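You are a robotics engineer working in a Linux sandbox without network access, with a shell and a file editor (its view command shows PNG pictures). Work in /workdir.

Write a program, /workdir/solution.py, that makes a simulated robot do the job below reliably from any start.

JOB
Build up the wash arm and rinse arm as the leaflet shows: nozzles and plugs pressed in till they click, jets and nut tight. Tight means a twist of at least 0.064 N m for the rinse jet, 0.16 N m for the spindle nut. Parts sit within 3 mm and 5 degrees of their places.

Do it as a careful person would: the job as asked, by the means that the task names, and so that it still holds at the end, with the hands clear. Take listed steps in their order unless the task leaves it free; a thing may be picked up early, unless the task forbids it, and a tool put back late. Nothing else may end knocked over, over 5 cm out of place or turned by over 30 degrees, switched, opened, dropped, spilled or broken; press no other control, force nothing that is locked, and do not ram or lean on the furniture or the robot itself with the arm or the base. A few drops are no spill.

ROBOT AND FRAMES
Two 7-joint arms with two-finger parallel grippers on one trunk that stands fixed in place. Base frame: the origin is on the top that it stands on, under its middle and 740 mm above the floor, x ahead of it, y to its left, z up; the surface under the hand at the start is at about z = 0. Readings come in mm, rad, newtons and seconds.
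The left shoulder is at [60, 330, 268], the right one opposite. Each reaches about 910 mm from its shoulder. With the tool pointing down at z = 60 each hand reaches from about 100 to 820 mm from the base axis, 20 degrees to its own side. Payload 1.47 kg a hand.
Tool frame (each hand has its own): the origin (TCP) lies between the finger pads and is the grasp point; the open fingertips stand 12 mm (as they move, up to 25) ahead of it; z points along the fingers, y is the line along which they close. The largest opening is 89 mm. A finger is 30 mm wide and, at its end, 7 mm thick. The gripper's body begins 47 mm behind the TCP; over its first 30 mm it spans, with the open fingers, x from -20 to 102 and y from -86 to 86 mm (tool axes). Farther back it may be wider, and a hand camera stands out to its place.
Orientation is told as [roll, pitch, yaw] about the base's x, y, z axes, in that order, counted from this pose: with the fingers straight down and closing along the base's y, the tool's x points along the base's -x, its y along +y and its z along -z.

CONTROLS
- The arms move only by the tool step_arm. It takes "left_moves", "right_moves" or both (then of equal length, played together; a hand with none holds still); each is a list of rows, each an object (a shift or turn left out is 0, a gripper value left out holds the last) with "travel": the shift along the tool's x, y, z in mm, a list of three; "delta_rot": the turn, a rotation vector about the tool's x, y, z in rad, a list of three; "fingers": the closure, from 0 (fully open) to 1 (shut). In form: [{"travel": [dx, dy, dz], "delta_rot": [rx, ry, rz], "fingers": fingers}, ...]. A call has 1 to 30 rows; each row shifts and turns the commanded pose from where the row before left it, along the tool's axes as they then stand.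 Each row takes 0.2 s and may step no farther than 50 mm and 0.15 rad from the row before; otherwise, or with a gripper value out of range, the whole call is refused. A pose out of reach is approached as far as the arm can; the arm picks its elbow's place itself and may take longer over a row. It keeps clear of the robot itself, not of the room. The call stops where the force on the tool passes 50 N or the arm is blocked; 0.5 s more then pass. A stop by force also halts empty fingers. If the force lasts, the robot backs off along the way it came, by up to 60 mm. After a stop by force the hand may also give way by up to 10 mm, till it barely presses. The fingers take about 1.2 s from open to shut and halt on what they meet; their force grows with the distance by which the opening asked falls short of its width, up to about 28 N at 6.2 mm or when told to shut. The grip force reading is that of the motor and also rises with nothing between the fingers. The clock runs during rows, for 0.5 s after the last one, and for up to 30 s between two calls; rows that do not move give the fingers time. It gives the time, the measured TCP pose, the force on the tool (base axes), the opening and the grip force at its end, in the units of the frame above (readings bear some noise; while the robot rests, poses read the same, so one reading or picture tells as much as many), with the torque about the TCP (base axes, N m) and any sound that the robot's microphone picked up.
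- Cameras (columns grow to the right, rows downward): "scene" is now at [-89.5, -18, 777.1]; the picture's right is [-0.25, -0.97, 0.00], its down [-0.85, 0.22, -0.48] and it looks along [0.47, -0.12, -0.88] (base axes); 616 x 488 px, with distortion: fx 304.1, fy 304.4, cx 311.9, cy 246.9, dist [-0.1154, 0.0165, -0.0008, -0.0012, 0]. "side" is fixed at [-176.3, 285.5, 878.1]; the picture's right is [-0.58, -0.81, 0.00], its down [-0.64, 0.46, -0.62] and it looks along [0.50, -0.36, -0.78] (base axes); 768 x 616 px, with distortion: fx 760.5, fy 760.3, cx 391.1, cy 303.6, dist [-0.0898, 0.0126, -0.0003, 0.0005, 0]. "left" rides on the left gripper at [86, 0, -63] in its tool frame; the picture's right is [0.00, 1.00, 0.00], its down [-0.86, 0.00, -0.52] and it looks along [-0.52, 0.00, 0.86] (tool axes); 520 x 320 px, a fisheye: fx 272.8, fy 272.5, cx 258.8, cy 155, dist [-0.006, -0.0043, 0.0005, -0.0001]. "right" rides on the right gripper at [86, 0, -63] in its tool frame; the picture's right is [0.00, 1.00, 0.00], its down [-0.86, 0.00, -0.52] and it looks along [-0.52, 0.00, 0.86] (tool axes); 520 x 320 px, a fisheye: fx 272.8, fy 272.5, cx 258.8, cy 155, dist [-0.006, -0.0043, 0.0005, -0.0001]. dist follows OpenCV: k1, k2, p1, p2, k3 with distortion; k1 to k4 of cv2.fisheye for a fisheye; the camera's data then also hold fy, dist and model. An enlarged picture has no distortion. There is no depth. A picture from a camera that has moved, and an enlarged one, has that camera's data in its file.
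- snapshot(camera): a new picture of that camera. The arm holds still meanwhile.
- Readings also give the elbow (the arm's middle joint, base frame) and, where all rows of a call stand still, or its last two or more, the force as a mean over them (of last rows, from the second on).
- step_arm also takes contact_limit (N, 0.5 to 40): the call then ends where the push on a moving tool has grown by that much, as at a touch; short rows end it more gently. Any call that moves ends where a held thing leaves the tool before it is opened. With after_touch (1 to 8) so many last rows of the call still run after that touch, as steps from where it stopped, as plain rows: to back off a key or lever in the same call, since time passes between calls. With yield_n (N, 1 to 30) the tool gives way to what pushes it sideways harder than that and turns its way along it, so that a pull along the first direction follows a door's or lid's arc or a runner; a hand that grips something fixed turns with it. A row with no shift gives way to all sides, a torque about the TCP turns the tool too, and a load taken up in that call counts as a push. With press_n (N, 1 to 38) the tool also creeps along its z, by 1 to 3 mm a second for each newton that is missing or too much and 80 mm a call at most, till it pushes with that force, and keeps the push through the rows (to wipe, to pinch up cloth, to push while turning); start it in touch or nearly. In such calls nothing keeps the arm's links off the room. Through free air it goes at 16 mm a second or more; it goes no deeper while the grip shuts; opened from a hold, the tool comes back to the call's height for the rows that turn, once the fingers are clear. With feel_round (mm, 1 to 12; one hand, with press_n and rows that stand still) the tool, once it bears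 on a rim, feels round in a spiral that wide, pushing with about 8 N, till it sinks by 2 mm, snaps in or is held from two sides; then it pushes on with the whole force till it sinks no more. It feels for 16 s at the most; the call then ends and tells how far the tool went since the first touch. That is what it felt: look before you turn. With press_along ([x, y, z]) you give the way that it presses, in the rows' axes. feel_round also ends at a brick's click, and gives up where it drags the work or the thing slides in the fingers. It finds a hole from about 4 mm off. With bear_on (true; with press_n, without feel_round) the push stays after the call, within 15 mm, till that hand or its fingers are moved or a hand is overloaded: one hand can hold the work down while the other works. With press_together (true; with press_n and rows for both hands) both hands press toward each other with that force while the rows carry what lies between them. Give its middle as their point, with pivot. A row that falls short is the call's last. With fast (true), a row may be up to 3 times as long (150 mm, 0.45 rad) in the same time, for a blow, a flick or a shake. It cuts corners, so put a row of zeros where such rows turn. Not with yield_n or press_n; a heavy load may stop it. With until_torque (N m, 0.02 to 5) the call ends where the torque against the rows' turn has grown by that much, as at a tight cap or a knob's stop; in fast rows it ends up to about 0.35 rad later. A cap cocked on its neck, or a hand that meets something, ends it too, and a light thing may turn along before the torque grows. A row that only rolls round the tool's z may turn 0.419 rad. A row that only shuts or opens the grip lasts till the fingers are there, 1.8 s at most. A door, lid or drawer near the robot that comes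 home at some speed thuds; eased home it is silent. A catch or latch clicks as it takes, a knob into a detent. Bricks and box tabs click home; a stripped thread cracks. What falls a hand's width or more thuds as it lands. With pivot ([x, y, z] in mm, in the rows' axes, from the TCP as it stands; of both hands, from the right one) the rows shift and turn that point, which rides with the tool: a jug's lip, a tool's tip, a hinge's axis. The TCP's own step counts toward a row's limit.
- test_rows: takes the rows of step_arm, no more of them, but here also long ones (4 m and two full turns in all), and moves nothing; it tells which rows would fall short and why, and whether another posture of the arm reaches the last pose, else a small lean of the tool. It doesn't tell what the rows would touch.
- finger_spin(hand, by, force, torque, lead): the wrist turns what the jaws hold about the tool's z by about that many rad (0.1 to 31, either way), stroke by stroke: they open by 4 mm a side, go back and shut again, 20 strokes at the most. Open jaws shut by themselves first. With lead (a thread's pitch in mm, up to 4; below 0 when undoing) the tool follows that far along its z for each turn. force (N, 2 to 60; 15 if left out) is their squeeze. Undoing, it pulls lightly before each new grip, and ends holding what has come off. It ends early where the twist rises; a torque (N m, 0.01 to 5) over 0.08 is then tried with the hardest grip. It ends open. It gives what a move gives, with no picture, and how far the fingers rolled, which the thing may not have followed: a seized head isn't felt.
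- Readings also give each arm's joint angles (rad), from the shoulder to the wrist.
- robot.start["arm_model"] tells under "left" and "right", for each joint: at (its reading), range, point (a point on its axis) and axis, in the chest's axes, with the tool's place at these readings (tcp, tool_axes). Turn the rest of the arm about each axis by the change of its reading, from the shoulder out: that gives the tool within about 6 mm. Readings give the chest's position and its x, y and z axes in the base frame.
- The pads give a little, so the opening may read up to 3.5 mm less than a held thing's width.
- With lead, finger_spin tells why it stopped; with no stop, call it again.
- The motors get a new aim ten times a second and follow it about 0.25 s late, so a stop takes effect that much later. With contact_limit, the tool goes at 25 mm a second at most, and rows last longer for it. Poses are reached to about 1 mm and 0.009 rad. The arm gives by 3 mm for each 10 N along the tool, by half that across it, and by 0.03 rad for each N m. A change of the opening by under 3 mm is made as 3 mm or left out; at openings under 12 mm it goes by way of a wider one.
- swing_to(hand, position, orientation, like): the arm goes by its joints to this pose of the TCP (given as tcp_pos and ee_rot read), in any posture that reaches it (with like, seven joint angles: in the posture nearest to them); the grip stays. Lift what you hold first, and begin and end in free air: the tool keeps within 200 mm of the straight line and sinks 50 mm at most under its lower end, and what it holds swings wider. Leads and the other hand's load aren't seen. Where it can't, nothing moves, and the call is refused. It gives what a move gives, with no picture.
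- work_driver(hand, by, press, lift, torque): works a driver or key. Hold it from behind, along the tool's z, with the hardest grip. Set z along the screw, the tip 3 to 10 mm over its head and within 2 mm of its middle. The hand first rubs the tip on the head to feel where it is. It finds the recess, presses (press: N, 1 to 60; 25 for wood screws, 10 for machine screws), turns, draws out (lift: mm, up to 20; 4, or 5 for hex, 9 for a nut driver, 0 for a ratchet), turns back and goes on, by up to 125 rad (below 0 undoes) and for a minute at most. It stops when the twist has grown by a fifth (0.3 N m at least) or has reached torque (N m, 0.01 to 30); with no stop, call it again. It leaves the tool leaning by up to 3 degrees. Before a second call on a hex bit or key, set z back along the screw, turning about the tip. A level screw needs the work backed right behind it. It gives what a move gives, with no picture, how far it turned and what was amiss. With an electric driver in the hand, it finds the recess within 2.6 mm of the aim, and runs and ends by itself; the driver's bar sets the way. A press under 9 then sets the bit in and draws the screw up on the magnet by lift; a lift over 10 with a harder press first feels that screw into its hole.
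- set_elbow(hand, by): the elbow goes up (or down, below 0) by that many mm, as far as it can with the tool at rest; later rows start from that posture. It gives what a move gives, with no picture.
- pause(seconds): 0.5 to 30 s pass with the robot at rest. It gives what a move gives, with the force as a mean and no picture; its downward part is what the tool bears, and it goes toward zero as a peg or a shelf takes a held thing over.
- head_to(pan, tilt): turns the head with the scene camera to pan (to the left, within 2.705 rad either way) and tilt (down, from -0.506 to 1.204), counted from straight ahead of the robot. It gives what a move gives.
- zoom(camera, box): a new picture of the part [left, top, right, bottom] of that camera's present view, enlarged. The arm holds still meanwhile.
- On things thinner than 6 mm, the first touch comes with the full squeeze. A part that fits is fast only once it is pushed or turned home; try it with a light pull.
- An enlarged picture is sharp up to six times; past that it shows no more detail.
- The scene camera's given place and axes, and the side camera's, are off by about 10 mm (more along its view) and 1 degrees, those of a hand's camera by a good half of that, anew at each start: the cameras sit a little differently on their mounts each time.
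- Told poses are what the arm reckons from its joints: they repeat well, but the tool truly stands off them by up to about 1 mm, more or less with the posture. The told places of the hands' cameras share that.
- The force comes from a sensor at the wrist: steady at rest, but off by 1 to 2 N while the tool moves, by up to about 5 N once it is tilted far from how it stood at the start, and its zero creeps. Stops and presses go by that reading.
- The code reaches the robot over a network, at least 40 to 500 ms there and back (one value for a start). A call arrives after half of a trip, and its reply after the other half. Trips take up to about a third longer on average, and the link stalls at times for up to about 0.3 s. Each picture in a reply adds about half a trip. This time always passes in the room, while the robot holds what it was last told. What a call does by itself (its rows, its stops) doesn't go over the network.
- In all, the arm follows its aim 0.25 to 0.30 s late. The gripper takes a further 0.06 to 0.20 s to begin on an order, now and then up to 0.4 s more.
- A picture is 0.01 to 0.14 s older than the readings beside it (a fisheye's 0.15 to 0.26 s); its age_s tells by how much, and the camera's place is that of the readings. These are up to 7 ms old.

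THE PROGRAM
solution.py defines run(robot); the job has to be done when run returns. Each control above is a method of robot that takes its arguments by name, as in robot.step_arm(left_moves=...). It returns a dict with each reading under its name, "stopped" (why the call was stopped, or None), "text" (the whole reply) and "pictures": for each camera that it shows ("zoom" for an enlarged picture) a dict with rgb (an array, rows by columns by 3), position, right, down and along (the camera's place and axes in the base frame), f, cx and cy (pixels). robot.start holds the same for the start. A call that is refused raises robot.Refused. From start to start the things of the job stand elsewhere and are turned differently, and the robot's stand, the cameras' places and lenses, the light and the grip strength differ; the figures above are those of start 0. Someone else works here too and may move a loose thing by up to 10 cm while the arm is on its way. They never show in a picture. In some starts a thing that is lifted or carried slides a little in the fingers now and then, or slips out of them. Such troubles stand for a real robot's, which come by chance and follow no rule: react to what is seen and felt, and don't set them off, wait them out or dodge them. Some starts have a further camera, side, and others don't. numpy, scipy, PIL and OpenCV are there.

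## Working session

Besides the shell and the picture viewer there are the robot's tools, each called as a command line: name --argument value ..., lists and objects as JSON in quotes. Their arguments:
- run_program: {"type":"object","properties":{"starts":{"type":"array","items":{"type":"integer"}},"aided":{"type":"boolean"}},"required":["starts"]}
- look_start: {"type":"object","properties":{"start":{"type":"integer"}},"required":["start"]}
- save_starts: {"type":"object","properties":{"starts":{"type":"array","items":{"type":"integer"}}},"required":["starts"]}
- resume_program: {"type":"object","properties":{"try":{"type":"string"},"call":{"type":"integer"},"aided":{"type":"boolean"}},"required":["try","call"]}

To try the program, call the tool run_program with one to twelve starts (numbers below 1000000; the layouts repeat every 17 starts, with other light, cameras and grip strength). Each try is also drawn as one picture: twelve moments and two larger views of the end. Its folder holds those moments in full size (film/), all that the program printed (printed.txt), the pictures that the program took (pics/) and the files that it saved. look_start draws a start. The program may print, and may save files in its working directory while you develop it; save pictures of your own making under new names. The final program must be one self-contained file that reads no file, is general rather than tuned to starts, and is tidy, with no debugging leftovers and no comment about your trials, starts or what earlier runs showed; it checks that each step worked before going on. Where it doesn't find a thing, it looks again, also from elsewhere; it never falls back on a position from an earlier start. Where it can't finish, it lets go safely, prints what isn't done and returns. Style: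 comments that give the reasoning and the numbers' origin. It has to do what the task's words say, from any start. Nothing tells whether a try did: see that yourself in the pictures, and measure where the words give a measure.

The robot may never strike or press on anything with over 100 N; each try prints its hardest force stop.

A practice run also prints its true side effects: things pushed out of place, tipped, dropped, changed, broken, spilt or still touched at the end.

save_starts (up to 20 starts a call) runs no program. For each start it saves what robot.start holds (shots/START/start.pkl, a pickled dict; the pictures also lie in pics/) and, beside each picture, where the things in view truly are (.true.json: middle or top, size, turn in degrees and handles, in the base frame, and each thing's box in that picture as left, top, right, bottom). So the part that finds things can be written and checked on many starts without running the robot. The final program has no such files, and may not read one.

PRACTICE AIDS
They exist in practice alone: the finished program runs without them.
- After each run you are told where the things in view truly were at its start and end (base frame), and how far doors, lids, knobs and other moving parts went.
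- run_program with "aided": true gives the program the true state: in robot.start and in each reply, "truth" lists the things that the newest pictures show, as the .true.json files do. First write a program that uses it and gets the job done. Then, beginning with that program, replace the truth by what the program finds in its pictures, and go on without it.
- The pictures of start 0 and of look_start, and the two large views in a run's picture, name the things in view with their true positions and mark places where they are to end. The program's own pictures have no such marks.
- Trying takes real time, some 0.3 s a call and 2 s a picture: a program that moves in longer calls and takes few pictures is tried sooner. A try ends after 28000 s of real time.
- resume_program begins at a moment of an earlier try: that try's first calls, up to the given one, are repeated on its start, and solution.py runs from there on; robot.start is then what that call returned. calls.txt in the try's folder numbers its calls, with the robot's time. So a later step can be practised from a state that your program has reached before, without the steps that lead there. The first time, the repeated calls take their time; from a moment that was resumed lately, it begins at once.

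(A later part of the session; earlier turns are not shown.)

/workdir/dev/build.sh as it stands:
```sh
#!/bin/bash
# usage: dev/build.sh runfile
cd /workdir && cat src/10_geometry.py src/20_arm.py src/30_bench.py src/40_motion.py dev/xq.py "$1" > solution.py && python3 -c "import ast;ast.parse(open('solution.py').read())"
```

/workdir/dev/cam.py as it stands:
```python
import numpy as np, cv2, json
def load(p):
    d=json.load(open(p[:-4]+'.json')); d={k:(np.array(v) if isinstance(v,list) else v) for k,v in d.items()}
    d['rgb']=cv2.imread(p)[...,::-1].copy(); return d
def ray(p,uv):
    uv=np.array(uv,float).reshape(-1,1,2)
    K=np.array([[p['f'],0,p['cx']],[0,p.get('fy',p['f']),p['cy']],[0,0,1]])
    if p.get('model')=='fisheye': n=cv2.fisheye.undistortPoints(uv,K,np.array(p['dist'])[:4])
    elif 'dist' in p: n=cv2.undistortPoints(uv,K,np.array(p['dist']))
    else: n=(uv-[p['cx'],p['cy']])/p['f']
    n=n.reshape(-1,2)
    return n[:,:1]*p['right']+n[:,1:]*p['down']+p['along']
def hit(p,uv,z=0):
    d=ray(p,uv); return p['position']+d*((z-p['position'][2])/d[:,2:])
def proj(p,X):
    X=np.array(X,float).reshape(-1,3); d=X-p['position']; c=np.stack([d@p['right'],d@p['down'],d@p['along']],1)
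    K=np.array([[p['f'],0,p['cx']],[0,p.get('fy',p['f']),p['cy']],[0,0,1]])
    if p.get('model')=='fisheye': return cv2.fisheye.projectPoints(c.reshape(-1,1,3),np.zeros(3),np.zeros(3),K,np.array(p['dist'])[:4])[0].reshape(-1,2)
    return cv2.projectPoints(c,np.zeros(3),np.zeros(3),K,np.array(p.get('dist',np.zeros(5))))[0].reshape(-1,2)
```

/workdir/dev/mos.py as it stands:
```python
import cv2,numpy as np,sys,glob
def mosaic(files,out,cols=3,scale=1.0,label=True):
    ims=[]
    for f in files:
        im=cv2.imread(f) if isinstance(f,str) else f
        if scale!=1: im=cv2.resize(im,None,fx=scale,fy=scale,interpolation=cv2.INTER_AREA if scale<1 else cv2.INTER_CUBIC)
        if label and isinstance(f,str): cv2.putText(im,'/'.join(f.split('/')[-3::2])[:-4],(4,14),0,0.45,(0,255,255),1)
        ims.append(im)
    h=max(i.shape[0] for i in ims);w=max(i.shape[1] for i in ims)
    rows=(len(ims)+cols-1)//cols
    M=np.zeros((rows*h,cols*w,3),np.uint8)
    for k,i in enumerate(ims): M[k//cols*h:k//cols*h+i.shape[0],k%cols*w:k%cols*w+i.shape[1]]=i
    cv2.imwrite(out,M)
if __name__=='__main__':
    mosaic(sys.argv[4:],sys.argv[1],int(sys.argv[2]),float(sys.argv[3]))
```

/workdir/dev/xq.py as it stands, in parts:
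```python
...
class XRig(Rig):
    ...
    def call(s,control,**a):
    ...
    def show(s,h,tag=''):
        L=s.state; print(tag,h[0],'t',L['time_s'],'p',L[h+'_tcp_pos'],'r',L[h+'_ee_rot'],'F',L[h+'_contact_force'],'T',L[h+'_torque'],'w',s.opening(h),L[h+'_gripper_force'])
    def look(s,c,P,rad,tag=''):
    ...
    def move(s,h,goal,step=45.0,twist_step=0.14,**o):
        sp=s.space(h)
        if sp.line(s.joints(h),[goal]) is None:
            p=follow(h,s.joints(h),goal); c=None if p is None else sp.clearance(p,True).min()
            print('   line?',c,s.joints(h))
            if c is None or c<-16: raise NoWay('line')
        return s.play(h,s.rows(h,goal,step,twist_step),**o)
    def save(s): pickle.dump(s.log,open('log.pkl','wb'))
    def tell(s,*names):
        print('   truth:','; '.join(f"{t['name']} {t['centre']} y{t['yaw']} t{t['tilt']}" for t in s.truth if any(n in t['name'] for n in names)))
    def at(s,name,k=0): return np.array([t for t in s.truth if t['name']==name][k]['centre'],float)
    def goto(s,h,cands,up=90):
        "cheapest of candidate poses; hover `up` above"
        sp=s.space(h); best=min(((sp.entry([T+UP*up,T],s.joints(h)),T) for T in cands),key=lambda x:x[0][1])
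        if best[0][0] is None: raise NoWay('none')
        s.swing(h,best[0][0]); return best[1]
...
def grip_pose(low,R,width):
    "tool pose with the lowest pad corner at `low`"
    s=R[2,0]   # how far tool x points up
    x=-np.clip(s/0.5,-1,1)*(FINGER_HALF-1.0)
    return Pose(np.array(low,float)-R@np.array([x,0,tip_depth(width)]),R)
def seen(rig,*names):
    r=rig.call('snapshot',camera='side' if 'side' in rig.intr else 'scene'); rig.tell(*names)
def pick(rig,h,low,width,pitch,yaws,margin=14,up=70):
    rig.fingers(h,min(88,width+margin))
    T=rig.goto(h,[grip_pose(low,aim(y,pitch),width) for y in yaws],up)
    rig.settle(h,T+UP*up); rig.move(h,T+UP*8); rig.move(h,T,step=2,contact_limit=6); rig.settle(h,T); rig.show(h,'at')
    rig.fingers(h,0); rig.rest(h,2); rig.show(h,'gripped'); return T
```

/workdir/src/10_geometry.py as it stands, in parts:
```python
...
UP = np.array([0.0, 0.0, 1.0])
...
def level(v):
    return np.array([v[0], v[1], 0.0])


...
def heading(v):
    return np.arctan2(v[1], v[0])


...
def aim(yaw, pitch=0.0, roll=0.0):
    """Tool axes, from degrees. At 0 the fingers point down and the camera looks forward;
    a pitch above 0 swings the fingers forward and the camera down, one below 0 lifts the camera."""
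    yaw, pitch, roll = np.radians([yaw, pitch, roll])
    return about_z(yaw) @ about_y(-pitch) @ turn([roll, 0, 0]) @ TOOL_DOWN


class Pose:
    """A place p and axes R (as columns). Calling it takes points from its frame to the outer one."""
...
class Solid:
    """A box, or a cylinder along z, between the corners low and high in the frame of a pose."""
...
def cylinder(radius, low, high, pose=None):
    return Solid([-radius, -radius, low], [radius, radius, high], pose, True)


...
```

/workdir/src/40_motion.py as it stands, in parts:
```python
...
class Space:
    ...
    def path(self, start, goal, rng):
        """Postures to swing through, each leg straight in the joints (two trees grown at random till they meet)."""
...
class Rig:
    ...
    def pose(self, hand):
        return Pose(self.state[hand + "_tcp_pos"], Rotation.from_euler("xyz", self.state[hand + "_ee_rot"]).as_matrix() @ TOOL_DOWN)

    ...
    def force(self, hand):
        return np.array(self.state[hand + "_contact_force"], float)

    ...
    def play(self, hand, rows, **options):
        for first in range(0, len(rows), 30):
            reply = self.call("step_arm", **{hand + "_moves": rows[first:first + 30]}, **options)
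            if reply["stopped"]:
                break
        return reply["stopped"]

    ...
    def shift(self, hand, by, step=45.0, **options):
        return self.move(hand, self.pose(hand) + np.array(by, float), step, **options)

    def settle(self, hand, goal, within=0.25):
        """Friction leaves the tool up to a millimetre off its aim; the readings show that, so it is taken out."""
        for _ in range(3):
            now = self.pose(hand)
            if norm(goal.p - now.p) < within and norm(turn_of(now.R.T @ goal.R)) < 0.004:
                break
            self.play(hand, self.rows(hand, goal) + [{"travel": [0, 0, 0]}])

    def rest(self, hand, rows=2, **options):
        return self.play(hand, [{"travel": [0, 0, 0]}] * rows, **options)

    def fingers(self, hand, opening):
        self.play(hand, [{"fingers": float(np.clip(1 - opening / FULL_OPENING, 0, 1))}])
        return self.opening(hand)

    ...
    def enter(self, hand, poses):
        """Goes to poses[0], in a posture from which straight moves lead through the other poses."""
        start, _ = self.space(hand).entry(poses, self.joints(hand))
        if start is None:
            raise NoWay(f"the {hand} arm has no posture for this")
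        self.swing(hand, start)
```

View /tmp/a.png

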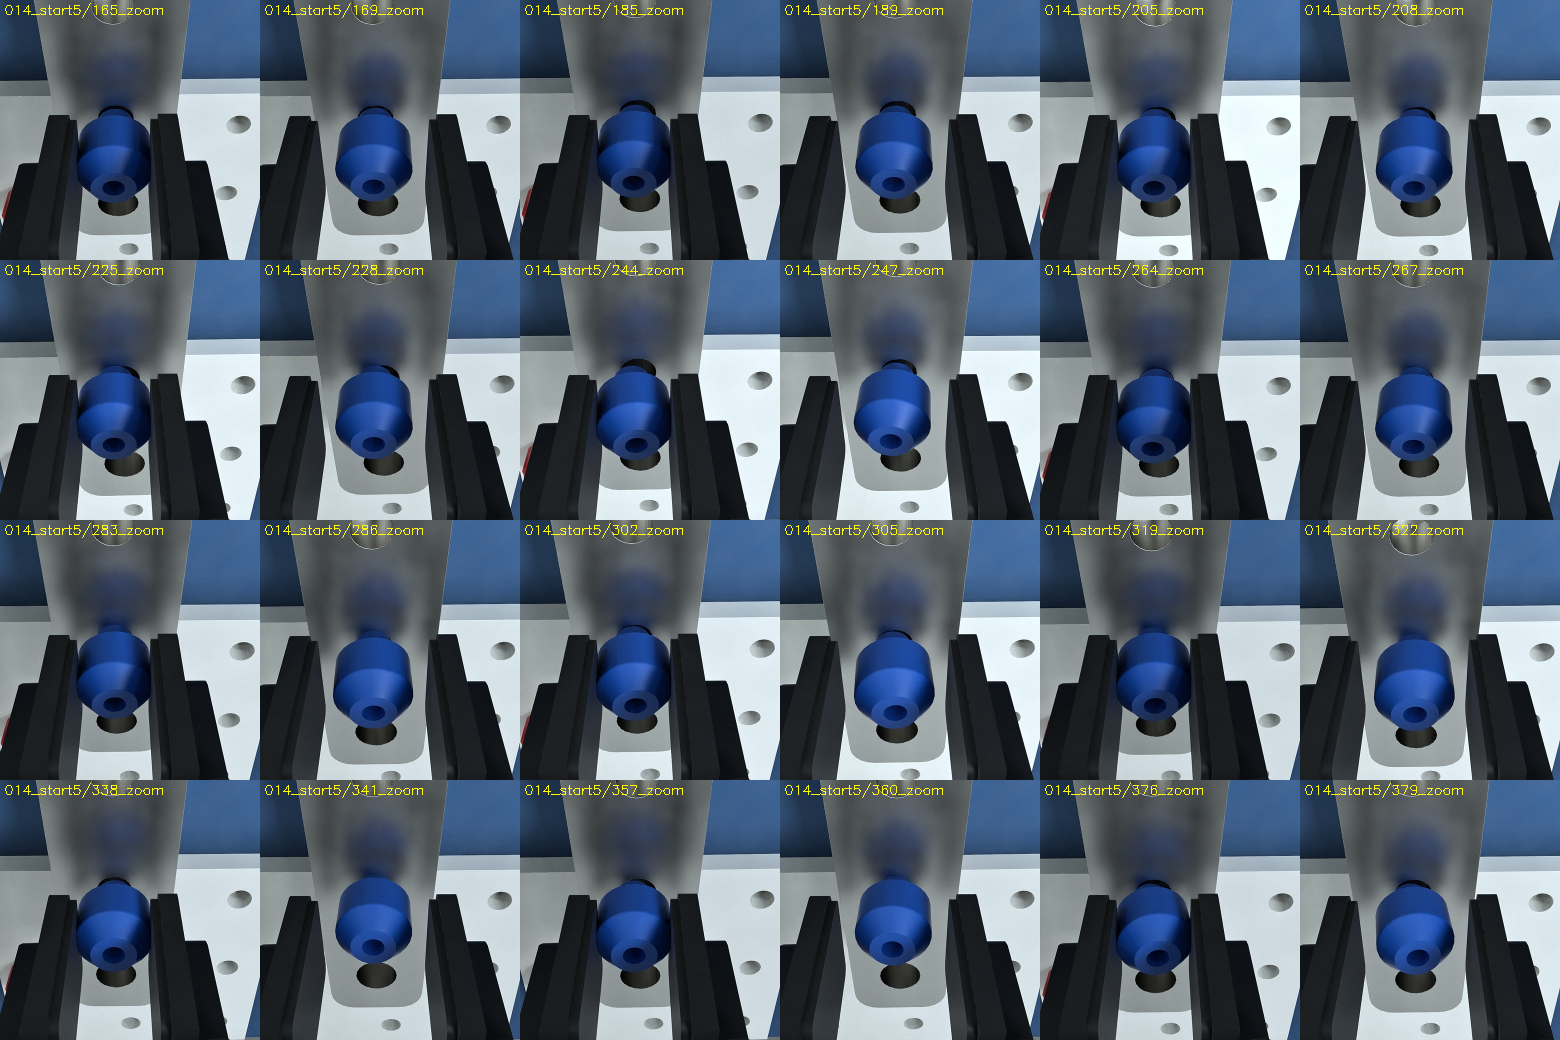

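```bash
cd /workdir
cat > /tmp/r.py <<'EOF'
def run(robot):
    rig=XRig(robot,(370,50)); M=np.array([370,49.3,0.]); h='left'
    rig.state=robot.step_arm(left_moves=[{'travel':[0,0,0]}])
    rig.solids+=[cylinder(8,0,146,Pose(M)),Solid([-25,-200,50],[25,200,100],Pose(M))]
    rig.fingers('right',54); T=rig.goto('right',[grip_pose(M+[0,-178,58],aim(y),35) for y in (90,-90)],90); rig.move('right',T); rig.settle('right',T); rig.fingers('right',0); rig.rest('right'); rig.show('right','holds')
    for low,w,y,off in (([310,298.5,23],20.8,140,[1,1,0]),([365,246,23],20.8,60,[-1.5,-1,0]),([420,298,23],25,180,[0,-2,0])):
        rig.fingers(h,w+12); T=rig.goto(h,[grip_pose(low,aim(yy),w) for yy in (0,)],110); rig.move(h,T); rig.settle(h,T); rig.fingers(h,0); rig.shift(h,[0,0,130])
        R=T.R; G=Pose(M+[0,y,77+13+25]+off,R); rig.enter(h,[G+UP*75,G+UP*-12]); rig.move(h,G); rig.settle(h,G)
        rig.look(h,M+[0,y,85],35); 
        rig.rest(h,3,press_n=20,feel_round=4); rig.show(h,'felt'); rig.show('right'); print(rig.pose(h).p-G.p)
        rig.look(h,M+[0,y,85],35); rig.tell('wash arm','manif')
        rig.fingers(h,w+10); rig.show(h,'open'); rig.shift(h,[0,0,80]); rig.look(h,M+[0,y,85],35); 
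        print([(t['centre'],t['tilt'],t['yaw']) for t in rig.truth if t['centre'][2]>60])
    rig.save()
EOF
dev/build.sh /tmp/r.py
```

```text
(no output)
```

resume_program --try "012_start5" --call 112 --aided true

```text
start 5: the program ran to its end; ended at 289 s after 67 calls; force stops 2, the hardest at 57 N; side effects: wa wash is still touched; picture: runs/015_start5/film.png
truly, at the start (base frame, mm): arm manifold middle [370.0, 50.0, 77.0], turned -90.0 degrees; seal ring middle [333.0, 184.0, 12.0], turned -157.0 degrees; thrust washer middle [405.0, 175.0, 12.0], turned 90.0 degrees; wash arm middle [495.0, 150.0, 29.0], turned -90.0 degrees; bearing bush middle [378.0, -78.0, 24.0], turned 22.0 degrees; spacer sleeve middle [255.0, -65.0, 16.0], turned 121.0 degrees; rinse arm middle [226.0, 157.0, 22.0], turned 103.0 degrees; top washer middle [202.0, -167.0, 12.0], turned 149.0 degrees; wash nozzle middle [319.0, 423.0, 11.0], turned 107.0 degrees; wash nozzle middle [310.0, 298.0, 23.0], turned 90.0 degrees; wash nozzle middle [372.0, 443.0, 11.0], turned 61.0 degrees; wash nozzle middle [256.0, 384.0, 18.0], turned -53.0 degrees; wash nozzle middle [311.0, 383.0, 18.0], turned -71.0 degrees; wash nozzle middle [365.0, 246.0, 23.0], turned 90.0 degrees; end plug middle [427.0, 410.0, 13.0], turned -116.0 degrees; end plug middle [420.0, 298.0, 23.0], turned 90.0 degrees
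truly, at the end (base frame, mm): arm manifold middle [371.0, 50.0, 77.0], turned -90.0 degrees; seal ring middle [371.0, 50.0, 43.0], turned -153.0 degrees; thrust washer middle [371.0, 50.0, 54.0], turned 89.0 degrees; wash arm middle [371.0, 50.0, 71.0], turned -90.0 degrees; bearing bush middle [371.0, 50.0, 79.0], turned 22.0 degrees; spacer sleeve middle [255.0, -65.0, 16.0], turned 121.0 degrees; rinse arm middle [226.0, 157.0, 22.0], turned 103.0 degrees; top washer middle [202.0, -167.0, 12.0], turned 149.0 degrees; wash nozzle middle [319.0, 423.0, 11.0], turned 107.0 degrees; wash nozzle middle [370.0, 190.0, 66.0], turned 86.0 degrees; wash nozzle middle [372.0, 443.0, 11.0], turned 61.0 degrees; wash nozzle middle [256.0, 384.0, 19.0], turned -53.0 degrees; wash nozzle middle [311.0, 383.0, 19.0], turned -71.0 degrees; wash nozzle middle [365.0, 246.0, 23.0], turned 90.0 degrees; end plug middle [427.0, 410.0, 13.0], turned -116.0 degrees; end plug middle [369.0, 231.0, 61.0], turned 90.0 degrees
des; the commanded pose
   >> the left tool went since the first touch: [-2.0, 0.8, -6.5]
felt l t 223.3 p [369.6, 190.5, 105.5] r [0.004, 0.002, 0.0] F [-0.9, -0.1, 1.7] T [0.06, 0.03, 0.01] w 20.9 27.9
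 r t 223.3 p [371.2, -128.1, 86.8] r [-0.003, 0.0, -1.569] F [-1.1, 0.0, 0.1] T [0.03, 0.02, 0.04] w 36.1 28.2
[-1.4  0.2 -9.5]
   truth: arm manifold [370.0, 50.0, 77.0] y-90.0 t0; wash arm [371.0, 51.0, 69.0] y-90.0 t2
open l t 225.4 p [369.8, 190.6, 105.4] r [0.004, 0.002, 0.0] F [0.2, -0.1, 0.2] T [0.02, 0.03, 0.01] w 30.8 0.1
[([370.0, 50.0, 77.0], 0, -90.0), ([371.0, 51.0, 69.0], 2, -90.0), ([370.0, 50.0, 76.0], 2, 24.0), ([370.0, 191.0, 80.0], 2, 87.0)]
   >> heard: snap
   STOP stopped in row 2 (left hand): the force on the tool passed its limit at 56 N (the readings are from 
   STOP stopped in row 1 (left hand): the force on the tool passed its limit at 57 N (the readings are from 
   STOP stopped in row 3 (left hand): it sank and bears again, or is held from two sides; the commanded pose
   >> the left tool went since the first touch: [-0.5, -1.9, -10.9]
felt l t 255.4 p [368.2, 106.8, 99.1] r [-0.162, -0.016, -0.044] F [-0.7, 1.1, 3.1] T [-0.06, 0.05, -0.02] w 44.1 0.1
 r t 255.4 p [372.0, -127.9, 96.4] r [0.002, 0.005, -1.562] F [-0.2, 0.6, -0.6] T [-0.01, 0.02, -0.01] w 36.5 28.0
[ -0.3  -1.5 -15.9]
   truth: arm manifold [370.0, 50.0, 77.0] y-90.0 t0; wash arm [371.0, 50.0, 71.0] y-90.0 t6
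open l t 257.4 p [368.5, 105.1, 101.3] r [-0.164, -0.017, -0.045] F [-2.2, 0.1, 6.8] T [-0.1, 0.04, -0.06] w 31.5 0.9
[([370.0, 50.0, 77.0], 0, -90.0), ([371.0, 50.0, 71.0], 6, -90.0), ([371.0, 50.0, 79.0], 2, 22.0), ([370.0, 190.0, 66.0], 6, 86.0)]
   STOP stopped in row 3 (left hand): it sank and bears again, or is held from two sides; the commanded pose
   >> the left tool went since the first touch: [-1.3, 3.3, -10.4]
   >> heard: snap
felt l t 284.9 p [369.8, 231.1, 85.7] r [-0.028, 0.004, -0.005] F [-0.3, 0.8, 1.8] T [-0.17, 0.04, 0.0] w 25.1 28.2
 r t 284.9 p [371.7, -128.1, 97.0] r [-0.002, 0.005, -1.563] F [-0.1, -0.2, -0.8] T [-0.02, 0.0, -0.01] w 36.5 27.9
[ -0.2   3.8 -29.3]
   truth: arm manifold [371.0, 50.0, 77.0] y-90.0 t0; wash arm [371.0, 50.0, 71.0] y-90.0 t6
open l t 287.1 p [369.8, 231.4, 85.6] r [-0.017, 0.005, -0.005] F [-0.6, 2.4, -0.2] T [0.03, -0.03, -0.01] w 34.6 0.0
[([371.0, 50.0, 77.0], 0, -90.0), ([371.0, 50.0, 71.0], 6, -90.0), ([371.0, 50.0, 79.0], 3, 22.0), ([370.0, 190.0, 66.0], 6, 86.0), ([369.0, 231.0, 61.0], 6, 90.0)]
```

```bash
cd /workdir && head -8 runs/015_start5/printed.txt | cut -c1-250; cat runs/015_start5/calls.txt | sed -n '113,150p' | tr '\n' ';'; python3 dev/mos.py /tmp/a.png 3 0.8 $(ls runs/015_start5/pics/*zoom*.png | head -3)
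```

```text
holds r t 195.1 p [369.9, -128.8, 82.0] r [-0.007, -0.007, -1.574] F [-0.2, 0.1, -0.5] T [0.03, -0.01, 0.03] w 36.1 28.3
   STOP stopped in row 3 (left hand): it sank and bears again, or is held from two sides; the commanded pose
   >> the left tool went since the first touch: [-2.0, 0.8, -6.5]
felt l t 223.3 p [369.6, 190.5, 105.5] r [0.004, 0.002, 0.0] F [-0.9, -0.1, 1.7] T [0.06, 0.03, 0.01] w 20.9 27.9
 r t 223.3 p [371.2, -128.1, 86.8] r [-0.003, 0.0, -1.569] F [-1.1, 0.0, 0.1] T [0.03, 0.02, 0.04] w 36.1 28.2
[-1.4  0.2 -9.5]
   truth: arm manifold [370.0, 50.0, 77.0] y-90.0 t0; wash arm [371.0, 51.0, 69.0] y-90.0 t2
open l t 225.4 p [369.8, 190.6, 105.4] r [0.004, 0.002, 0.0] F [0.2, -0.1, 0.2] T [0.02, 0.03, 0.01] w 30.8 0.1
113 182.6 s step_arm;114 184.3 s step_arm;115 186.7 s swing_to;116 188.1 s step_arm;117 189.5 s step_arm;118 190.8 s step_arm;119 192.1 s step_arm;120 193.8 s step_arm;121 195.1 s step_arm;122 196.8 s step_arm;123 198.3 s swing_to;124 199.8 s step_arm;125 201.1 s step_arm;126 202.4 s step_arm;127 203.8 s step_arm;128 205.5 s step_arm;129 207.1 s step_arm;130 208.9 s swing_to;131 210.3 s step_arm;132 211.6 s step_arm;133 212.9 s step_arm;134 214.3 s step_arm;135 214.7 s snapshot;136 215.3 s zoom;137 223.3 s step_arm;138 223.7 s zoom;139 225.4 s step_arm;140 226.8 s step_arm;141 227.2 s zoom;142 229.0 s step_arm;143 230.2 s swing_to;144 232.3 s step_arm;145 233.6 s step_arm;146 235.4 s step_arm;147 237.3 s step_arm;148 238.6 s step_arm;149 240.2 s step_arm;150 242.4 s swing_to;
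```

View /tmp/a.png

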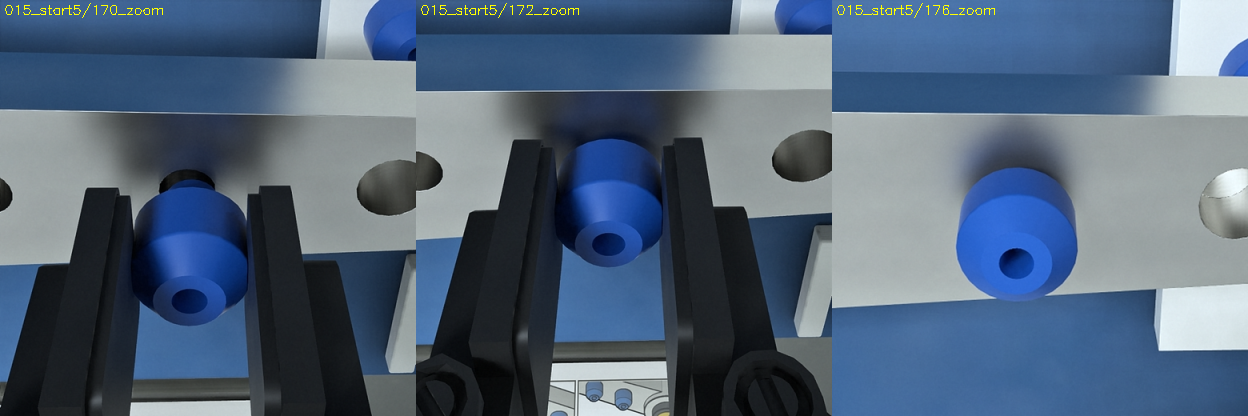

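```bash
cd /workdir && cat >> dev/xq.py <<'EOF'
def both(rig,dl,dr,n=1,rest=2,**o):
    z=[{'travel':[0,0,0]}]*rest
    return rig.call('step_arm',left_moves=[{'travel':(rig.pose('left').R.T@np.array(dl,float)/n).tolist()}]*n+z,right_moves=[{'travel':(rig.pose('right').R.T@np.array(dr,float)/n).tolist()}]*n+z,**o)
def high(rig,z=60): print([(t['name'][:7],t['centre'],t['tilt'],t['yaw']) for t in rig.truth if t['centre'][2]>z])
EOF
cat > /tmp/r.py <<'EOF'
def run(robot):
    rig=XRig(robot,(370,50)); M=np.array([370,49.3,0.]); h='left'
    rig.state=robot.step_arm(left_moves=[{'travel':[0,0,0]}])
    rig.shift(h,[-1.2,-0.3,0]); rig.show(h); zr=rig.pose('right').p[2]
    for k in range(34):
        up=rig.pose('right').p[2]-zr
        both(rig,[0,0,-1]-0.15*level(-rig.force(h)),[0,0,-np.clip(up,0,1.5)])
        print(k,rig.pose(h).p-[370,190,38],rig.force(h),rig.pose('right').p[2]-zr,rig.force('right'))
        if 'snap' in rig.heard or rig.force(h)[2]>38: break
    rig.look(h,M+[0,140,85],35); high(rig)
    both(rig,[0,0,rig.force(h)[2]/2.2],[0,0,rig.force('right')[2]/2.2],3); rig.show(h); rig.show('right')
    rig.fingers(h,31); rig.shift(h,[0,0,50]); rig.look(h,M+[0,140,85],35); high(rig)
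EOF
dev/build.sh /tmp/r.py
```

```text
(no output)
```

resume_program --try "015_start5" --call 136 --aided true

```text
start 5: the program ran to its end; ended at 255 s after 27 calls; force stops 0; side effects: wa wash is still touched; picture: runs/016_start5/film.png
truly, at the start (base frame, mm): arm manifold middle [370.0, 50.0, 77.0], turned -90.0 degrees; seal ring middle [333.0, 184.0, 12.0], turned -157.0 degrees; thrust washer middle [405.0, 175.0, 12.0], turned 90.0 degrees; wash arm middle [495.0, 150.0, 29.0], turned -90.0 degrees; bearing bush middle [378.0, -78.0, 24.0], turned 22.0 degrees; spacer sleeve middle [255.0, -65.0, 16.0], turned 121.0 degrees; rinse arm middle [226.0, 157.0, 22.0], turned 103.0 degrees; top washer middle [202.0, -167.0, 12.0], turned 149.0 degrees; wash nozzle middle [319.0, 423.0, 11.0], turned 107.0 degrees; wash nozzle middle [310.0, 298.0, 23.0], turned 90.0 degrees; wash nozzle middle [372.0, 443.0, 11.0], turned 61.0 degrees; wash nozzle middle [256.0, 384.0, 18.0], turned -53.0 degrees; wash nozzle middle [311.0, 383.0, 18.0], turned -71.0 degrees; wash nozzle middle [365.0, 246.0, 23.0], turned 90.0 degrees; end plug middle [427.0, 410.0, 13.0], turned -116.0 degrees; end plug middle [420.0, 298.0, 23.0], turned 90.0 degrees
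truly, at the end (base frame, mm): arm manifold middle [370.0, 50.0, 77.0], turned -90.0 degrees; seal ring middle [370.0, 50.0, 43.0], turned -153.0 degrees; thrust washer middle [371.0, 50.0, 52.0], turned 90.0 degrees; wash arm middle [369.0, 50.0, 69.0], turned -90.0 degrees; bearing bush middle [370.0, 50.0, 76.0], turned 23.0 degrees; spacer sleeve middle [255.0, -65.0, 16.0], turned 121.0 degrees; rinse arm middle [226.0, 157.0, 22.0], turned 103.0 degrees; top washer middle [202.0, -167.0, 12.0], turned 149.0 degrees; wash nozzle middle [319.0, 423.0, 11.0], turned 107.0 degrees; wash nozzle middle [369.0, 190.0, 80.0], turned 87.0 degrees; wash nozzle middle [372.0, 443.0, 11.0], turned 61.0 degrees; wash nozzle middle [256.0, 384.0, 19.0], turned -53.0 degrees; wash nozzle middle [311.0, 383.0, 19.0], turned -71.0 degrees; wash nozzle middle [365.0, 246.0, 23.0], turned 90.0 degrees; end plug middle [427.0, 410.0, 13.0], turned -116.0 degrees; end plug middle [420.0, 298.0, 23.0], turned 90.0 degrees
 l t 217.9 p [369.7, 190.4, 114.9] r [0.004, -0.005, 0.0] F [0.2, -0.4, 0.3] T [0.06, 0.04, 0.01] w 20.9 27.9
0 [-0.1  0.1 75.9] [0.9 0.  0.8] 0.09999999999999432 [ 0.   0.  -0.4]
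1 [-0.1  0.1 75.4] [0.7 0.  1.6] 0.29999999999999716 [-0.2  0.1  0.2]
2 [-0.2  0.  75.2] [0.3 0.1 2.3] 0.3999999999999915 [-0.2  0.2  0.5]
3 [ 0.  -0.1 74.7] [-0.3  0.3  4.1] 0.29999999999999716 [-0.6 -0.3  1.9]
4 [ 0.  -0.2 74.3] [0.3 0.8 4.9] 0.3999999999999915 [-0.3 -0.2  2.2]
5 [ 0.2 -0.3 73.8] [0.1 1.1 5.7] 1.0 [-0.4 -0.4  2.7]
6 [ 0.6 -0.3 73.4] [-0.4 -0.5  6.5] 0.0 [-0.5 -1.1  5.5]
7 [ 0.6 -0.5 73.2] [-0.9  0.1  7.9] 0.29999999999999716 [-0.5 -1.1  6. ]
8 [ 0.6 -0.4 72.5] [-1.1  0.2  8.8] 0.29999999999999716 [-0.7 -0.9  6.1]
9 [ 0.6 -0.4 72.2] [-1.9  0.7 10.6] 0.5 [-2.  -1.5  7.7]
10 [ 0.4 -0.4 72. ] [-1.2  1.3 12.4] 0.09999999999999432 [-1.4 -2.   8.9]
11 [ 0.6 -0.1 71.3] [-1.6  1.7 13.9] 0.3999999999999915 [-1.6 -2.2  9.7]
12 [ 0.8 -0.1 71.1] [-1.5  1.9 14.3] 0.5 [-1.5 -2.   9.7]
13 [ 0.7 -0.1 70.5] [-2.4  2.4 16.2] 0.5999999999999943 [-2.4 -2.7 11.6]
14 [ 0.5  0.1 70.4] [-1.3  0.6 15.5] 1.0 [-1.8 -2.6 11.3]
15 [ 0.7  0.2 70.4] [-2.   1.2 17.6] 0.8999999999999915 [-1.8 -3.2 13.1]
16 [ 0.8  0.3 70.1] [-2.9  1.4 19.8] 0.6999999999999886 [-2.6 -4.  15.3]
17 [ 0.7  0.3 70. ] [-2.6  2.2 22. ] 0.0 [-2.8 -4.6 17.3]
   >> heard: snap
18 [ 0.6  0.2 67.1] [-1.   1.5 17.5] -0.30000000000001137 [-2.  -4.4 15.3]
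[('arm man', [370.0, 50.0, 77.0], 0, -90.0), ('wash ar', [372.0, 50.0, 69.0], 0, -90.0), ('bearing', [371.0, 50.0, 76.0], 0, 25.0), ('wash no', [371.0, 190.0, 80.0], 2, 87.0)]
 l t 250.1 p [368.3, 190.8, 104.8] r [-0.002, -0.012, 0.0] F [3.6, -3.1, 0.0] T [-0.1, -0.05, 0.0] w 20.9 28.0
 r t 250.1 p [369.8, -127.9, 81.9] r [-0.002, 0.0, -1.569] F [2.1, 2.6, -0.6] T [0.14, -0.09, 0.08] w 36.1 27.9
[('arm man', [370.0, 50.0, 77.0], 0, -90.0), ('wash ar', [369.0, 50.0, 69.0], 0, -90.0), ('bearing', [370.0, 50.0, 76.0], 0, 23.0), ('wash no', [369.0, 190.0, 80.0], 2, 87.0)]
```

```bash
cd /workdir
python3 - <<'EOF'
import sys; sys.path.insert(0,'/workdir/dev')
from cam import *
for c in('side',):
    p=load('/workdir/runs/008_start5/pics/000_side.png')
    print(hit(p,[[497,365]],27),hit(p,[[439,368]],35),hit(p,[[430,407]],22),hit(p,[[353,490]],22),hit(p,[[456,533]],14))
EOF
cat > /tmp/r.py <<'EOF'
def run(robot):
    rig=XRig(robot,(370,50)); M=np.array([370.2,50,0.]); h='right'
    rig.state=robot.step_arm(left_moves=[{'travel':[0,0,0]}])
    rig.solids+=[cylinder(8,0,146,Pose(M)),Solid([-25,-200,50],[25,200,100],Pose(M))]
    rig.fingers(h,54); rig.shift(h,[0,0,100]); rig.goto('left',[Pose([330,330,250],aim(y)) for y in (0,30,-30)],0)
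    low=np.array([255,-65,13.]); T=pick(rig,h,low,28,0,[0,180],up=100); rig.shift(h,[0,0,150])
    G=Pose(T.p+M-level(low)+[0,0,91-8],T.R); rig.enter(h,[G+UP*100,G]); rig.move(h,G+UP*57); rig.settle(h,G+UP*57)
    rig.move(h,G+UP*6,step=5,contact_limit=4); rig.move(h,G+UP*-4,step=1,contact_limit=3); print(rig.pose(h).p-G.p); rig.fingers(h,40); rig.shift(h,[0,0,80])
    rig.goto(h,[Pose([400,-250,220],aim(y)) for y in (0,30,-30)],0); rig.look(h,[480,-80,20],40); rig.look('scene',[480,-80,20],40); seen(rig); high(rig)
    h='left'; low=np.array([226,157,18.]); T=pick(rig,h,low,42,0,[103,103-180],up=100); rig.shift(h,[0,0,170],step=20); rig.rest(h,3); rig.show(h,'lifted'); rig.look(h,rig.pose(h)([0,0,20]),50); high(rig)
    yaw=round(np.degrees(heading(-T.x))/180+0.2)*180
    G=Pose(M+[0,0,T.p[2]-13+107],aim(yaw)); rig.move(h,G+UP*60,step=20); rig.move(h,G+UP*42); rig.settle(h,G+UP*42); rig.look(h,M+[0,0,150],45); high(rig)
    rig.move(h,G+UP*6,step=3,contact_limit=4); rig.move(h,G+UP*-4,step=1,contact_limit=3); print(rig.pose(h).p-G.p); rig.fingers(h,54); rig.shift(h,[0,0,80]); rig.look(h,M+[0,0,120],100); high(rig)
    rig.save()
EOF
dev/build.sh /tmp/r.py; tail -1 runs/016_start5/calls.txt
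```

```text
[[473.66915665 -96.08978426  27.        ]] [[387.30151311 -89.24353469  35.        ]] [[ 357.6963251  -145.78788559   22.        ]] [[ 230.35512621 -250.88739839   22.        ]] [[ 334.32048462 -330.81544712   14.        ]]
163 254.2 s zoom
```

resume_program --try "016_start5" --call 163 --aided true

```text
start 5: the program ran to its end; ended at 344 s after 58 calls; force stops 0; side effects: none; picture: runs/017_start5/film.png
truly, at the start (base frame, mm): arm manifold middle [370.0, 50.0, 77.0], turned -90.0 degrees; seal ring middle [333.0, 184.0, 12.0], turned -157.0 degrees; thrust washer middle [405.0, 175.0, 12.0], turned 90.0 degrees; wash arm middle [495.0, 150.0, 29.0], turned -90.0 degrees; bearing bush middle [378.0, -78.0, 24.0], turned 22.0 degrees; spacer sleeve middle [255.0, -65.0, 16.0], turned 121.0 degrees; rinse arm middle [226.0, 157.0, 22.0], turned 103.0 degrees; top washer middle [202.0, -167.0, 12.0], turned 149.0 degrees; wash nozzle middle [319.0, 423.0, 11.0], turned 107.0 degrees; wash nozzle middle [310.0, 298.0, 23.0], turned 90.0 degrees; wash nozzle middle [372.0, 443.0, 11.0], turned 61.0 degrees; wash nozzle middle [256.0, 384.0, 18.0], turned -53.0 degrees; wash nozzle middle [311.0, 383.0, 18.0], turned -71.0 degrees; wash nozzle middle [365.0, 246.0, 23.0], turned 90.0 degrees; end plug middle [427.0, 410.0, 13.0], turned -116.0 degrees; end plug middle [420.0, 298.0, 23.0], turned 90.0 degrees
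truly, at the end (base frame, mm): arm manifold middle [370.0, 50.0, 77.0], turned -90.0 degrees; seal ring middle [370.0, 50.0, 43.0], turned -153.0 degrees; wash arm middle [369.0, 50.0, 69.0], turned -90.0 degrees; bearing bush middle [370.0, 50.0, 76.0], turned 23.0 degrees; spacer sleeve middle [370.0, 50.0, 99.0], turned 121.0 degrees; rinse arm middle [370.0, 50.0, 116.0], turned 180.0 degrees; top washer middle [202.0, -167.0, 12.0], turned 149.0 degrees; wash nozzle middle [319.0, 423.0, 11.0], turned 107.0 degrees; wash nozzle middle [369.0, 190.0, 79.0], turned 87.0 degrees; wash nozzle middle [372.0, 443.0, 11.0], turned 61.0 degrees; wash nozzle middle [256.0, 384.0, 19.0], turned -53.0 degrees; wash nozzle middle [311.0, 383.0, 19.0], turned -71.0 degrees; wash nozzle middle [365.0, 246.0, 23.0], turned 90.0 degrees; end plug middle [427.0, 410.0, 13.0], turned -116.0 degrees; end plug middle [420.0, 298.0, 23.0], turned 90.0 degrees; rinse jet middle [326.0, -323.0, 13.0], turned 118.0 degrees
at r t 275.1 p [254.9, -64.2, 38.1] r [-0.002, -0.003, 0.0] F [-0.1, -0.1, -0.2] T [0.01, -0.01, 0.0] w 42.6 0.0
gripped r t 278.1 p [254.9, -64.2, 38.1] r [-0.002, -0.003, 0.0] F [-0.2, -0.2, 0.0] T [0.02, -0.01, 0.01] w 28.1 27.9
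   STOP stopped in row 8 (right hand): the force on the tool changed by as much as was asked; the commanded 
[ 0.2 -0.2  0. ]
   truth: 
[('arm man', [370.0, 50.0, 77.0], 0, -90.0), ('wash ar', [369.0, 50.0, 69.0], 0, -90.0), ('bearing', [370.0, 50.0, 76.0], 0, 23.0), ('spacer ', [371.0, 50.0, 99.0], 0, 121.0), ('wash no', [369.0, 190.0, 79.0], 2, 87.0)]
at l t 318.4 p [226.3, 157.1, 41.9] r [-0.002, 0.0, 1.799] F [0.3, -0.2, -0.2] T [0.03, 0.04, 0.01] w 55.5 0.1
gripped l t 321.9 p [226.2, 157.1, 41.8] r [0.004, -0.002, 1.798] F [-0.1, 0.1, 0.5] T [0.01, 0.0, -0.01] w 42.2 27.4
lifted l t 326.2 p [225.4, 157.4, 211.4] r [0.004, -0.002, 1.798] F [0.2, -0.1, -1.6] T [0.02, 0.03, 0.0] w 42.2 27.2
[('arm man', [370.0, 50.0, 77.0], 0, -90.0), ('wash ar', [369.0, 50.0, 69.0], 0, -90.0), ('bearing', [370.0, 50.0, 76.0], 0, 23.0), ('spacer ', [371.0, 50.0, 99.0], 0, 121.0), ('rinse a', [226.0, 158.0, 191.0], 2, 103.0), ('wash no', [369.0, 190.0, 79.0], 2, 87.0)]
[('arm man', [370.0, 50.0, 77.0], 0, -90.0), ('wash ar', [369.0, 50.0, 69.0], 0, -90.0), ('bearing', [370.0, 50.0, 76.0], 0, 23.0), ('spacer ', [371.0, 50.0, 99.0], 0, 121.0), ('rinse a', [369.0, 50.0, 158.0], 2, 180.0), ('wash no', [369.0, 190.0, 79.0], 2, 87.0)]
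   STOP stopped in row 9 (left hand): the force on the tool changed by as much as was asked; the commanded p
   STOP stopped in row 3 (left hand): the force on the tool changed by as much as was asked; the commanded p
[-0.1  -0.3  24.08]
[('arm man', [370.0, 50.0, 77.0], 0, -90.0), ('wash ar', [369.0, 50.0, 69.0], 0, -90.0), ('bearing', [370.0, 50.0, 76.0], 0, 23.0), ('spacer ', [370.0, 50.0, 99.0], 0, 121.0), ('rinse a', [370.0, 50.0, 116.0], 0, 180.0), ('wash no', [369.0, 190.0, 79.0], 2, 87.0)]
```

```bash
cd /workdir
cat > /tmp/r.py <<'EOF'
def run(robot):
    rig=XRig(robot,(370,50)); M=np.array([370.2,50,0.]); h='right'
    rig.state=robot.step_arm(left_moves=[{'travel':[0,0,0]}])
    rig.solids+=[cylinder(8,0,146,Pose(M)),Solid([-25,-200,50],[25,200,100],Pose(M)),Solid([-155,-20,100],[155,20,130],Pose(M))]
    rig.look('left',M+[-135,0,122],30)
    rig.fingers('left',40); T=rig.goto('left',[grip_pose(M+[-135,0,108],aim(y),20) for y in (0,)],80); rig.move('left',T); rig.settle('left',T); rig.fingers('left',0); rig.rest('left'); rig.show('left','holds')
    low=np.array([326,-323,10.]); T=pick(rig,h,low,21,0,[0,180],up=100); rig.shift(h,[0,0,190]); rig.look(h,rig.pose(h)([0,0,25]),30); high(rig)
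    G=Pose(M+[135,0,123+10+25],aim(180)); rig.enter(h,[G+UP*60,G+UP*-10]); rig.move(h,G+UP*4); rig.settle(h,G+UP*4); rig.look(h,M+[135,0,130],30); high(rig,110)
    rig.move(h,G+UP*-9,step=0.7,contact_limit=2.5); rig.show(h,'touch'); print(rig.pose(h).p-G.p); rig.look(h,M+[135,0,130],30); high(rig,110)
    for k in range(3):
        r=rig.call('finger_spin',hand=h,by=16,force=15,torque=0.1,lead=1.25); rig.show(h); rig.show('left'); print(rig.pose(h).p-G.p,r['stopped']); rig.look(h,M+[135,0,130],30); high(rig,110)
        if r['stopped']: break
    print(r['text'])
    rig.save()
EOF
dev/build.sh /tmp/r.py; tail -1 runs/017_start5/calls.txt
```

```text
221 343.8 s zoom
```

resume_program --try "017_start5" --call 221 --aided true

```text
start 5: the program ran to its end; ended at 485 s after 38 calls; force stops 0; side effects: wa rinse is still touched; picture: runs/018_start5/film.png
truly, at the start (base frame, mm): arm manifold middle [370.0, 50.0, 77.0], turned -90.0 degrees; seal ring middle [333.0, 184.0, 12.0], turned -157.0 degrees; thrust washer middle [405.0, 175.0, 12.0], turned 90.0 degrees; wash arm middle [495.0, 150.0, 29.0], turned -90.0 degrees; bearing bush middle [378.0, -78.0, 24.0], turned 22.0 degrees; spacer sleeve middle [255.0, -65.0, 16.0], turned 121.0 degrees; rinse arm middle [226.0, 157.0, 22.0], turned 103.0 degrees; top washer middle [202.0, -167.0, 12.0], turned 149.0 degrees; wash nozzle middle [319.0, 423.0, 11.0], turned 107.0 degrees; wash nozzle middle [310.0, 298.0, 23.0], turned 90.0 degrees; wash nozzle middle [372.0, 443.0, 11.0], turned 61.0 degrees; wash nozzle middle [256.0, 384.0, 18.0], turned -53.0 degrees; wash nozzle middle [311.0, 383.0, 18.0], turned -71.0 degrees; wash nozzle middle [365.0, 246.0, 23.0],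 turned 90.0 degrees; end plug middle [427.0, 410.0, 13.0], turned -116.0 degrees; end plug middle [420.0, 298.0, 23.0], turned 90.0 degrees
truly, at the end (base frame, mm): arm manifold middle [371.0, 50.0, 77.0], turned -90.0 degrees; seal ring middle [370.0, 51.0, 43.0], turned -153.0 degrees; thrust washer middle [371.0, 50.0, 52.0], turned 90.0 degrees; wash arm middle [370.0, 51.0, 69.0], turned -90.0 degrees; bearing bush middle [370.0, 51.0, 76.0], turned 24.0 degrees; spacer sleeve middle [371.0, 50.0, 99.0], turned 123.0 degrees; rinse arm middle [370.0, 50.0, 116.0], turned 180.0 degrees; top washer middle [202.0, -167.0, 12.0], turned 149.0 degrees; wash nozzle middle [319.0, 423.0, 11.0], turned 107.0 degrees; wash nozzle middle [370.0, 191.0, 79.0], turned 87.0 degrees; wash nozzle middle [372.0, 443.0, 11.0], turned 61.0 degrees; wash nozzle middle [256.0, 384.0, 19.0], turned -53.0 degrees; wash nozzle middle [311.0, 383.0, 19.0], turned -71.0 degrees; wash nozzle middle [365.0, 246.0, 23.0], turned 90.0 degrees; end plug middle [427.0, 410.0, 13.0], turned -116.0 degrees; end plug middle [420.0, 298.0, 23.0], turned 90.0 degrees
7.0], 0, -90.0), ('wash ar', [370.0, 51.0, 69.0], 0, -90.0), ('bearing', [370.0, 51.0, 76.0], 0, 24.0), ('spacer ', [370.0, 50.0, 99.0], 0, 124.0), ('rinse a', [370.0, 50.0, 116.0], 1, -180.0), ('wash no', [370.0, 191.0, 79.0], 1, 87.0), ('rinse j', [326.0, -323.0, 202.0], 0, 118.0)]
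[('rinse a', [370.0, 50.0, 116.0], 1, -180.0), ('rinse j', [506.0, 50.0, 139.0], 0, -63.0)]
   STOP stopped in row 14 (right hand): the force on the tool changed by as much as was asked; the commanded
touch r t 395.9 p [504.8, 50.3, 155.1] r [0.003, 0.0, 3.136] F [-0.1, 0.5, -0.6] T [0.06, -0.05, 0.01] w 20.9 28.0
[-0.4  0.3 -2.9]
[('rinse a', [370.0, 50.0, 116.0], 1, 180.0)]
   >> fingers rolled: 16.005
   >> strokes: 7
 r t 458.5 p [505.2, 51.0, 151.6] r [0.002, -0.002, 2.843] F [-0.3, 0.2, -0.5] T [-0.04, -0.05, 0.01] w 31.5 0.0
 l t 458.5 p [235.4, 50.3, 133.2] r [0.002, 0.007, 0.0] F [0.7, 0.1, 0.6] T [0.01, 0.1, 0.03] w 19.4 27.7
[ 0.   1.  -6.4] None
[('rinse a', [370.0, 50.0, 116.0], 1, -180.0), ('rinse j', [505.0, 50.0, 129.0], 1, 99.0)]
   STOP the twist at the wrist rose to the torque asked for
   >> fingers rolled: 2.67
   >> strokes: 4
   >> stopped: the twist at the wrist rose to the torque asked for
 r t 484.0 p [504.8, 49.9, 150.7] r [0.0, -0.007, -2.103] F [-0.5, -0.1, -0.4] T [0.01, -0.07, 0.01] w 31.5 0.1
 l t 484.0 p [235.4, 50.3, 133.2] r [0.002, 0.007, 0.0] F [0.0, -0.3, 0.6] T [0.04, 0.02, 0.01] w 19.4 27.4
[-0.4 -0.1 -7.3] the twist at the wrist rose to the torque asked for
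[('rinse a', [370.0, 50.0, 116.0], 1, 180.0), ('rinse j', [505.0, 50.0, 128.0], 1, -54.0)]
time_s: 484.0
left_tcp_pos: [235.4, 50.3, 133.2]
left_ee_rot: [0.002, 0.007, 0.0]
left_contact_force: [0.0, -0.3, 0.6]
left_mean force: [-0.02, -0.3, 0.73]
left_torque: [0.04, 0.02, 0.01]
left_gripper_width: 19.4
left_gripper_force: 27.4
left_joint angles: [0.368, -0.405, 0.648, 2.656, 0.328, 0.848, -2.389]
left_elbow: [-22.9, 328.1, 553.9]
right_tcp_pos: [504.8, 49.9, 150.7]
right_ee_rot: [0.0, -0.007, -2.103]
right_contact_force: [-0.5, -0.1, -0.4]
right_mean force: [-0.51, 0.0, -0.41]
right_torque: [0.01, -0.07, 0.01]
right_gripper_width: 31.5
right_gripper_force: 0.1
right_joint angles: [0.436, 0.48, 0.328, 1.648, -0.175, 1.049, -0.22]
right_elbow: [214.9, -239.1, 504.9]
chest position: [0.1, -0.2, 268.0]
chest axes: [[1.0, 0.0, 0.0], [0.0, 1.0, 0.0], [0.0, 0.0, 1.0]]
head pan, tilt: [0.077, 1.058]
fingers rolled: 2.67
strokes: 4
stopped: the twist at the wrist rose to the torque asked for
```

```bash
cd /workdir
cat > /tmp/r.py <<'EOF'
def twist(rig,h,n,step):
    rig.fingers(h,0); rig.rest(h,3); t0=rig.state[h+'_torque'][2]; out=[]
    for k in range(n):
        rig.play(h,[{'delta_rot':[0,0,step]}]+[{'travel':[0,0,0]}]*2); out.append(round(rig.state[h+'_torque'][2]-t0,2))
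        if 'crack' in rig.heard: break
    print(out); rig.heard=''
def run(robot):
    rig=XRig(robot,(370,50)); M=np.array([370.5,50.2,0.]); h='right'
    rig.state=robot.step_arm(left_moves=[{'travel':[0,0,0]}])
    rig.solids+=[cylinder(8,0,146,Pose(M)),Solid([-25,-200,50],[25,200,100],Pose(M)),Solid([-155,-20,100],[155,20,130],Pose(M))]
    twist(rig,h,24,0.06); rig.look(h,M+[135,0,130],30); high(rig,110)
    rig.fingers(h,44); rig.shift(h,[0,0,70])
    rig.fingers('left',40); rig.shift('left',[0,0,70]);  rig.goto('left',[Pose([330,330,250],aim(y)) for y in (0,30,-30)],0)
    low=np.array([202,-167,9.5]); T=pick(rig,h,low,32,0,[0,180],up=100); rig.shift(h,[0,0,170])
    G=Pose(T.p+M-level(low)+[0,0,125-8],T.R); rig.enter(h,[G+UP*70,G]); rig.move(h,G+UP*24); rig.settle(h,G+UP*24)
    rig.move(h,G+UP*-4,step=1,contact_limit=3); print(rig.pose(h).p-G.p); rig.fingers(h,44); rig.shift(h,[0,0,80]); rig.look(h,M+[0,0,130],50); high(rig,110)
    rig.goto(h,[Pose([440,-130,200],aim(y)) for y in (0,30,-30)],0); rig.look(h,[465,-87,20],40); print([t for t in rig.truth if 'nut' in t['name']])
    low=rig.at('spindle nut')*[1,1,0]+[0,0,19]
    T=pick(rig,h,low,34,0,[0,180],up=130); rig.shift(h,[0,0,170])
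    G=Pose(T.p+M-level(low)+[0,0,133-8],T.R); rig.enter(h,[G+UP*70,G]); rig.move(h,G+UP*16); rig.settle(h,G+UP*16)
    rig.move(h,G,step=0.7,contact_limit=3); print(rig.pose(h).p-G.p); rig.look(h,M+[0,0,140],50); high(rig,110)
    for k in range(5):
        r=rig.call('finger_spin',hand=h,by=16,force=15,torque=0.2,lead=1.25); rig.show(h); print(rig.pose(h).p-G.p,r['stopped']); rig.look(h,M+[0,0,140],50); high(rig,60)
        if r['stopped']: break
    twist(rig,h,24,0.06); rig.look(h,M+[0,0,140],50); high(rig,60)
    rig.save()
EOF
dev/build.sh /tmp/r.py; tail -1 runs/018_start5/calls.txt
```

```text
259 484.4 s zoom
```

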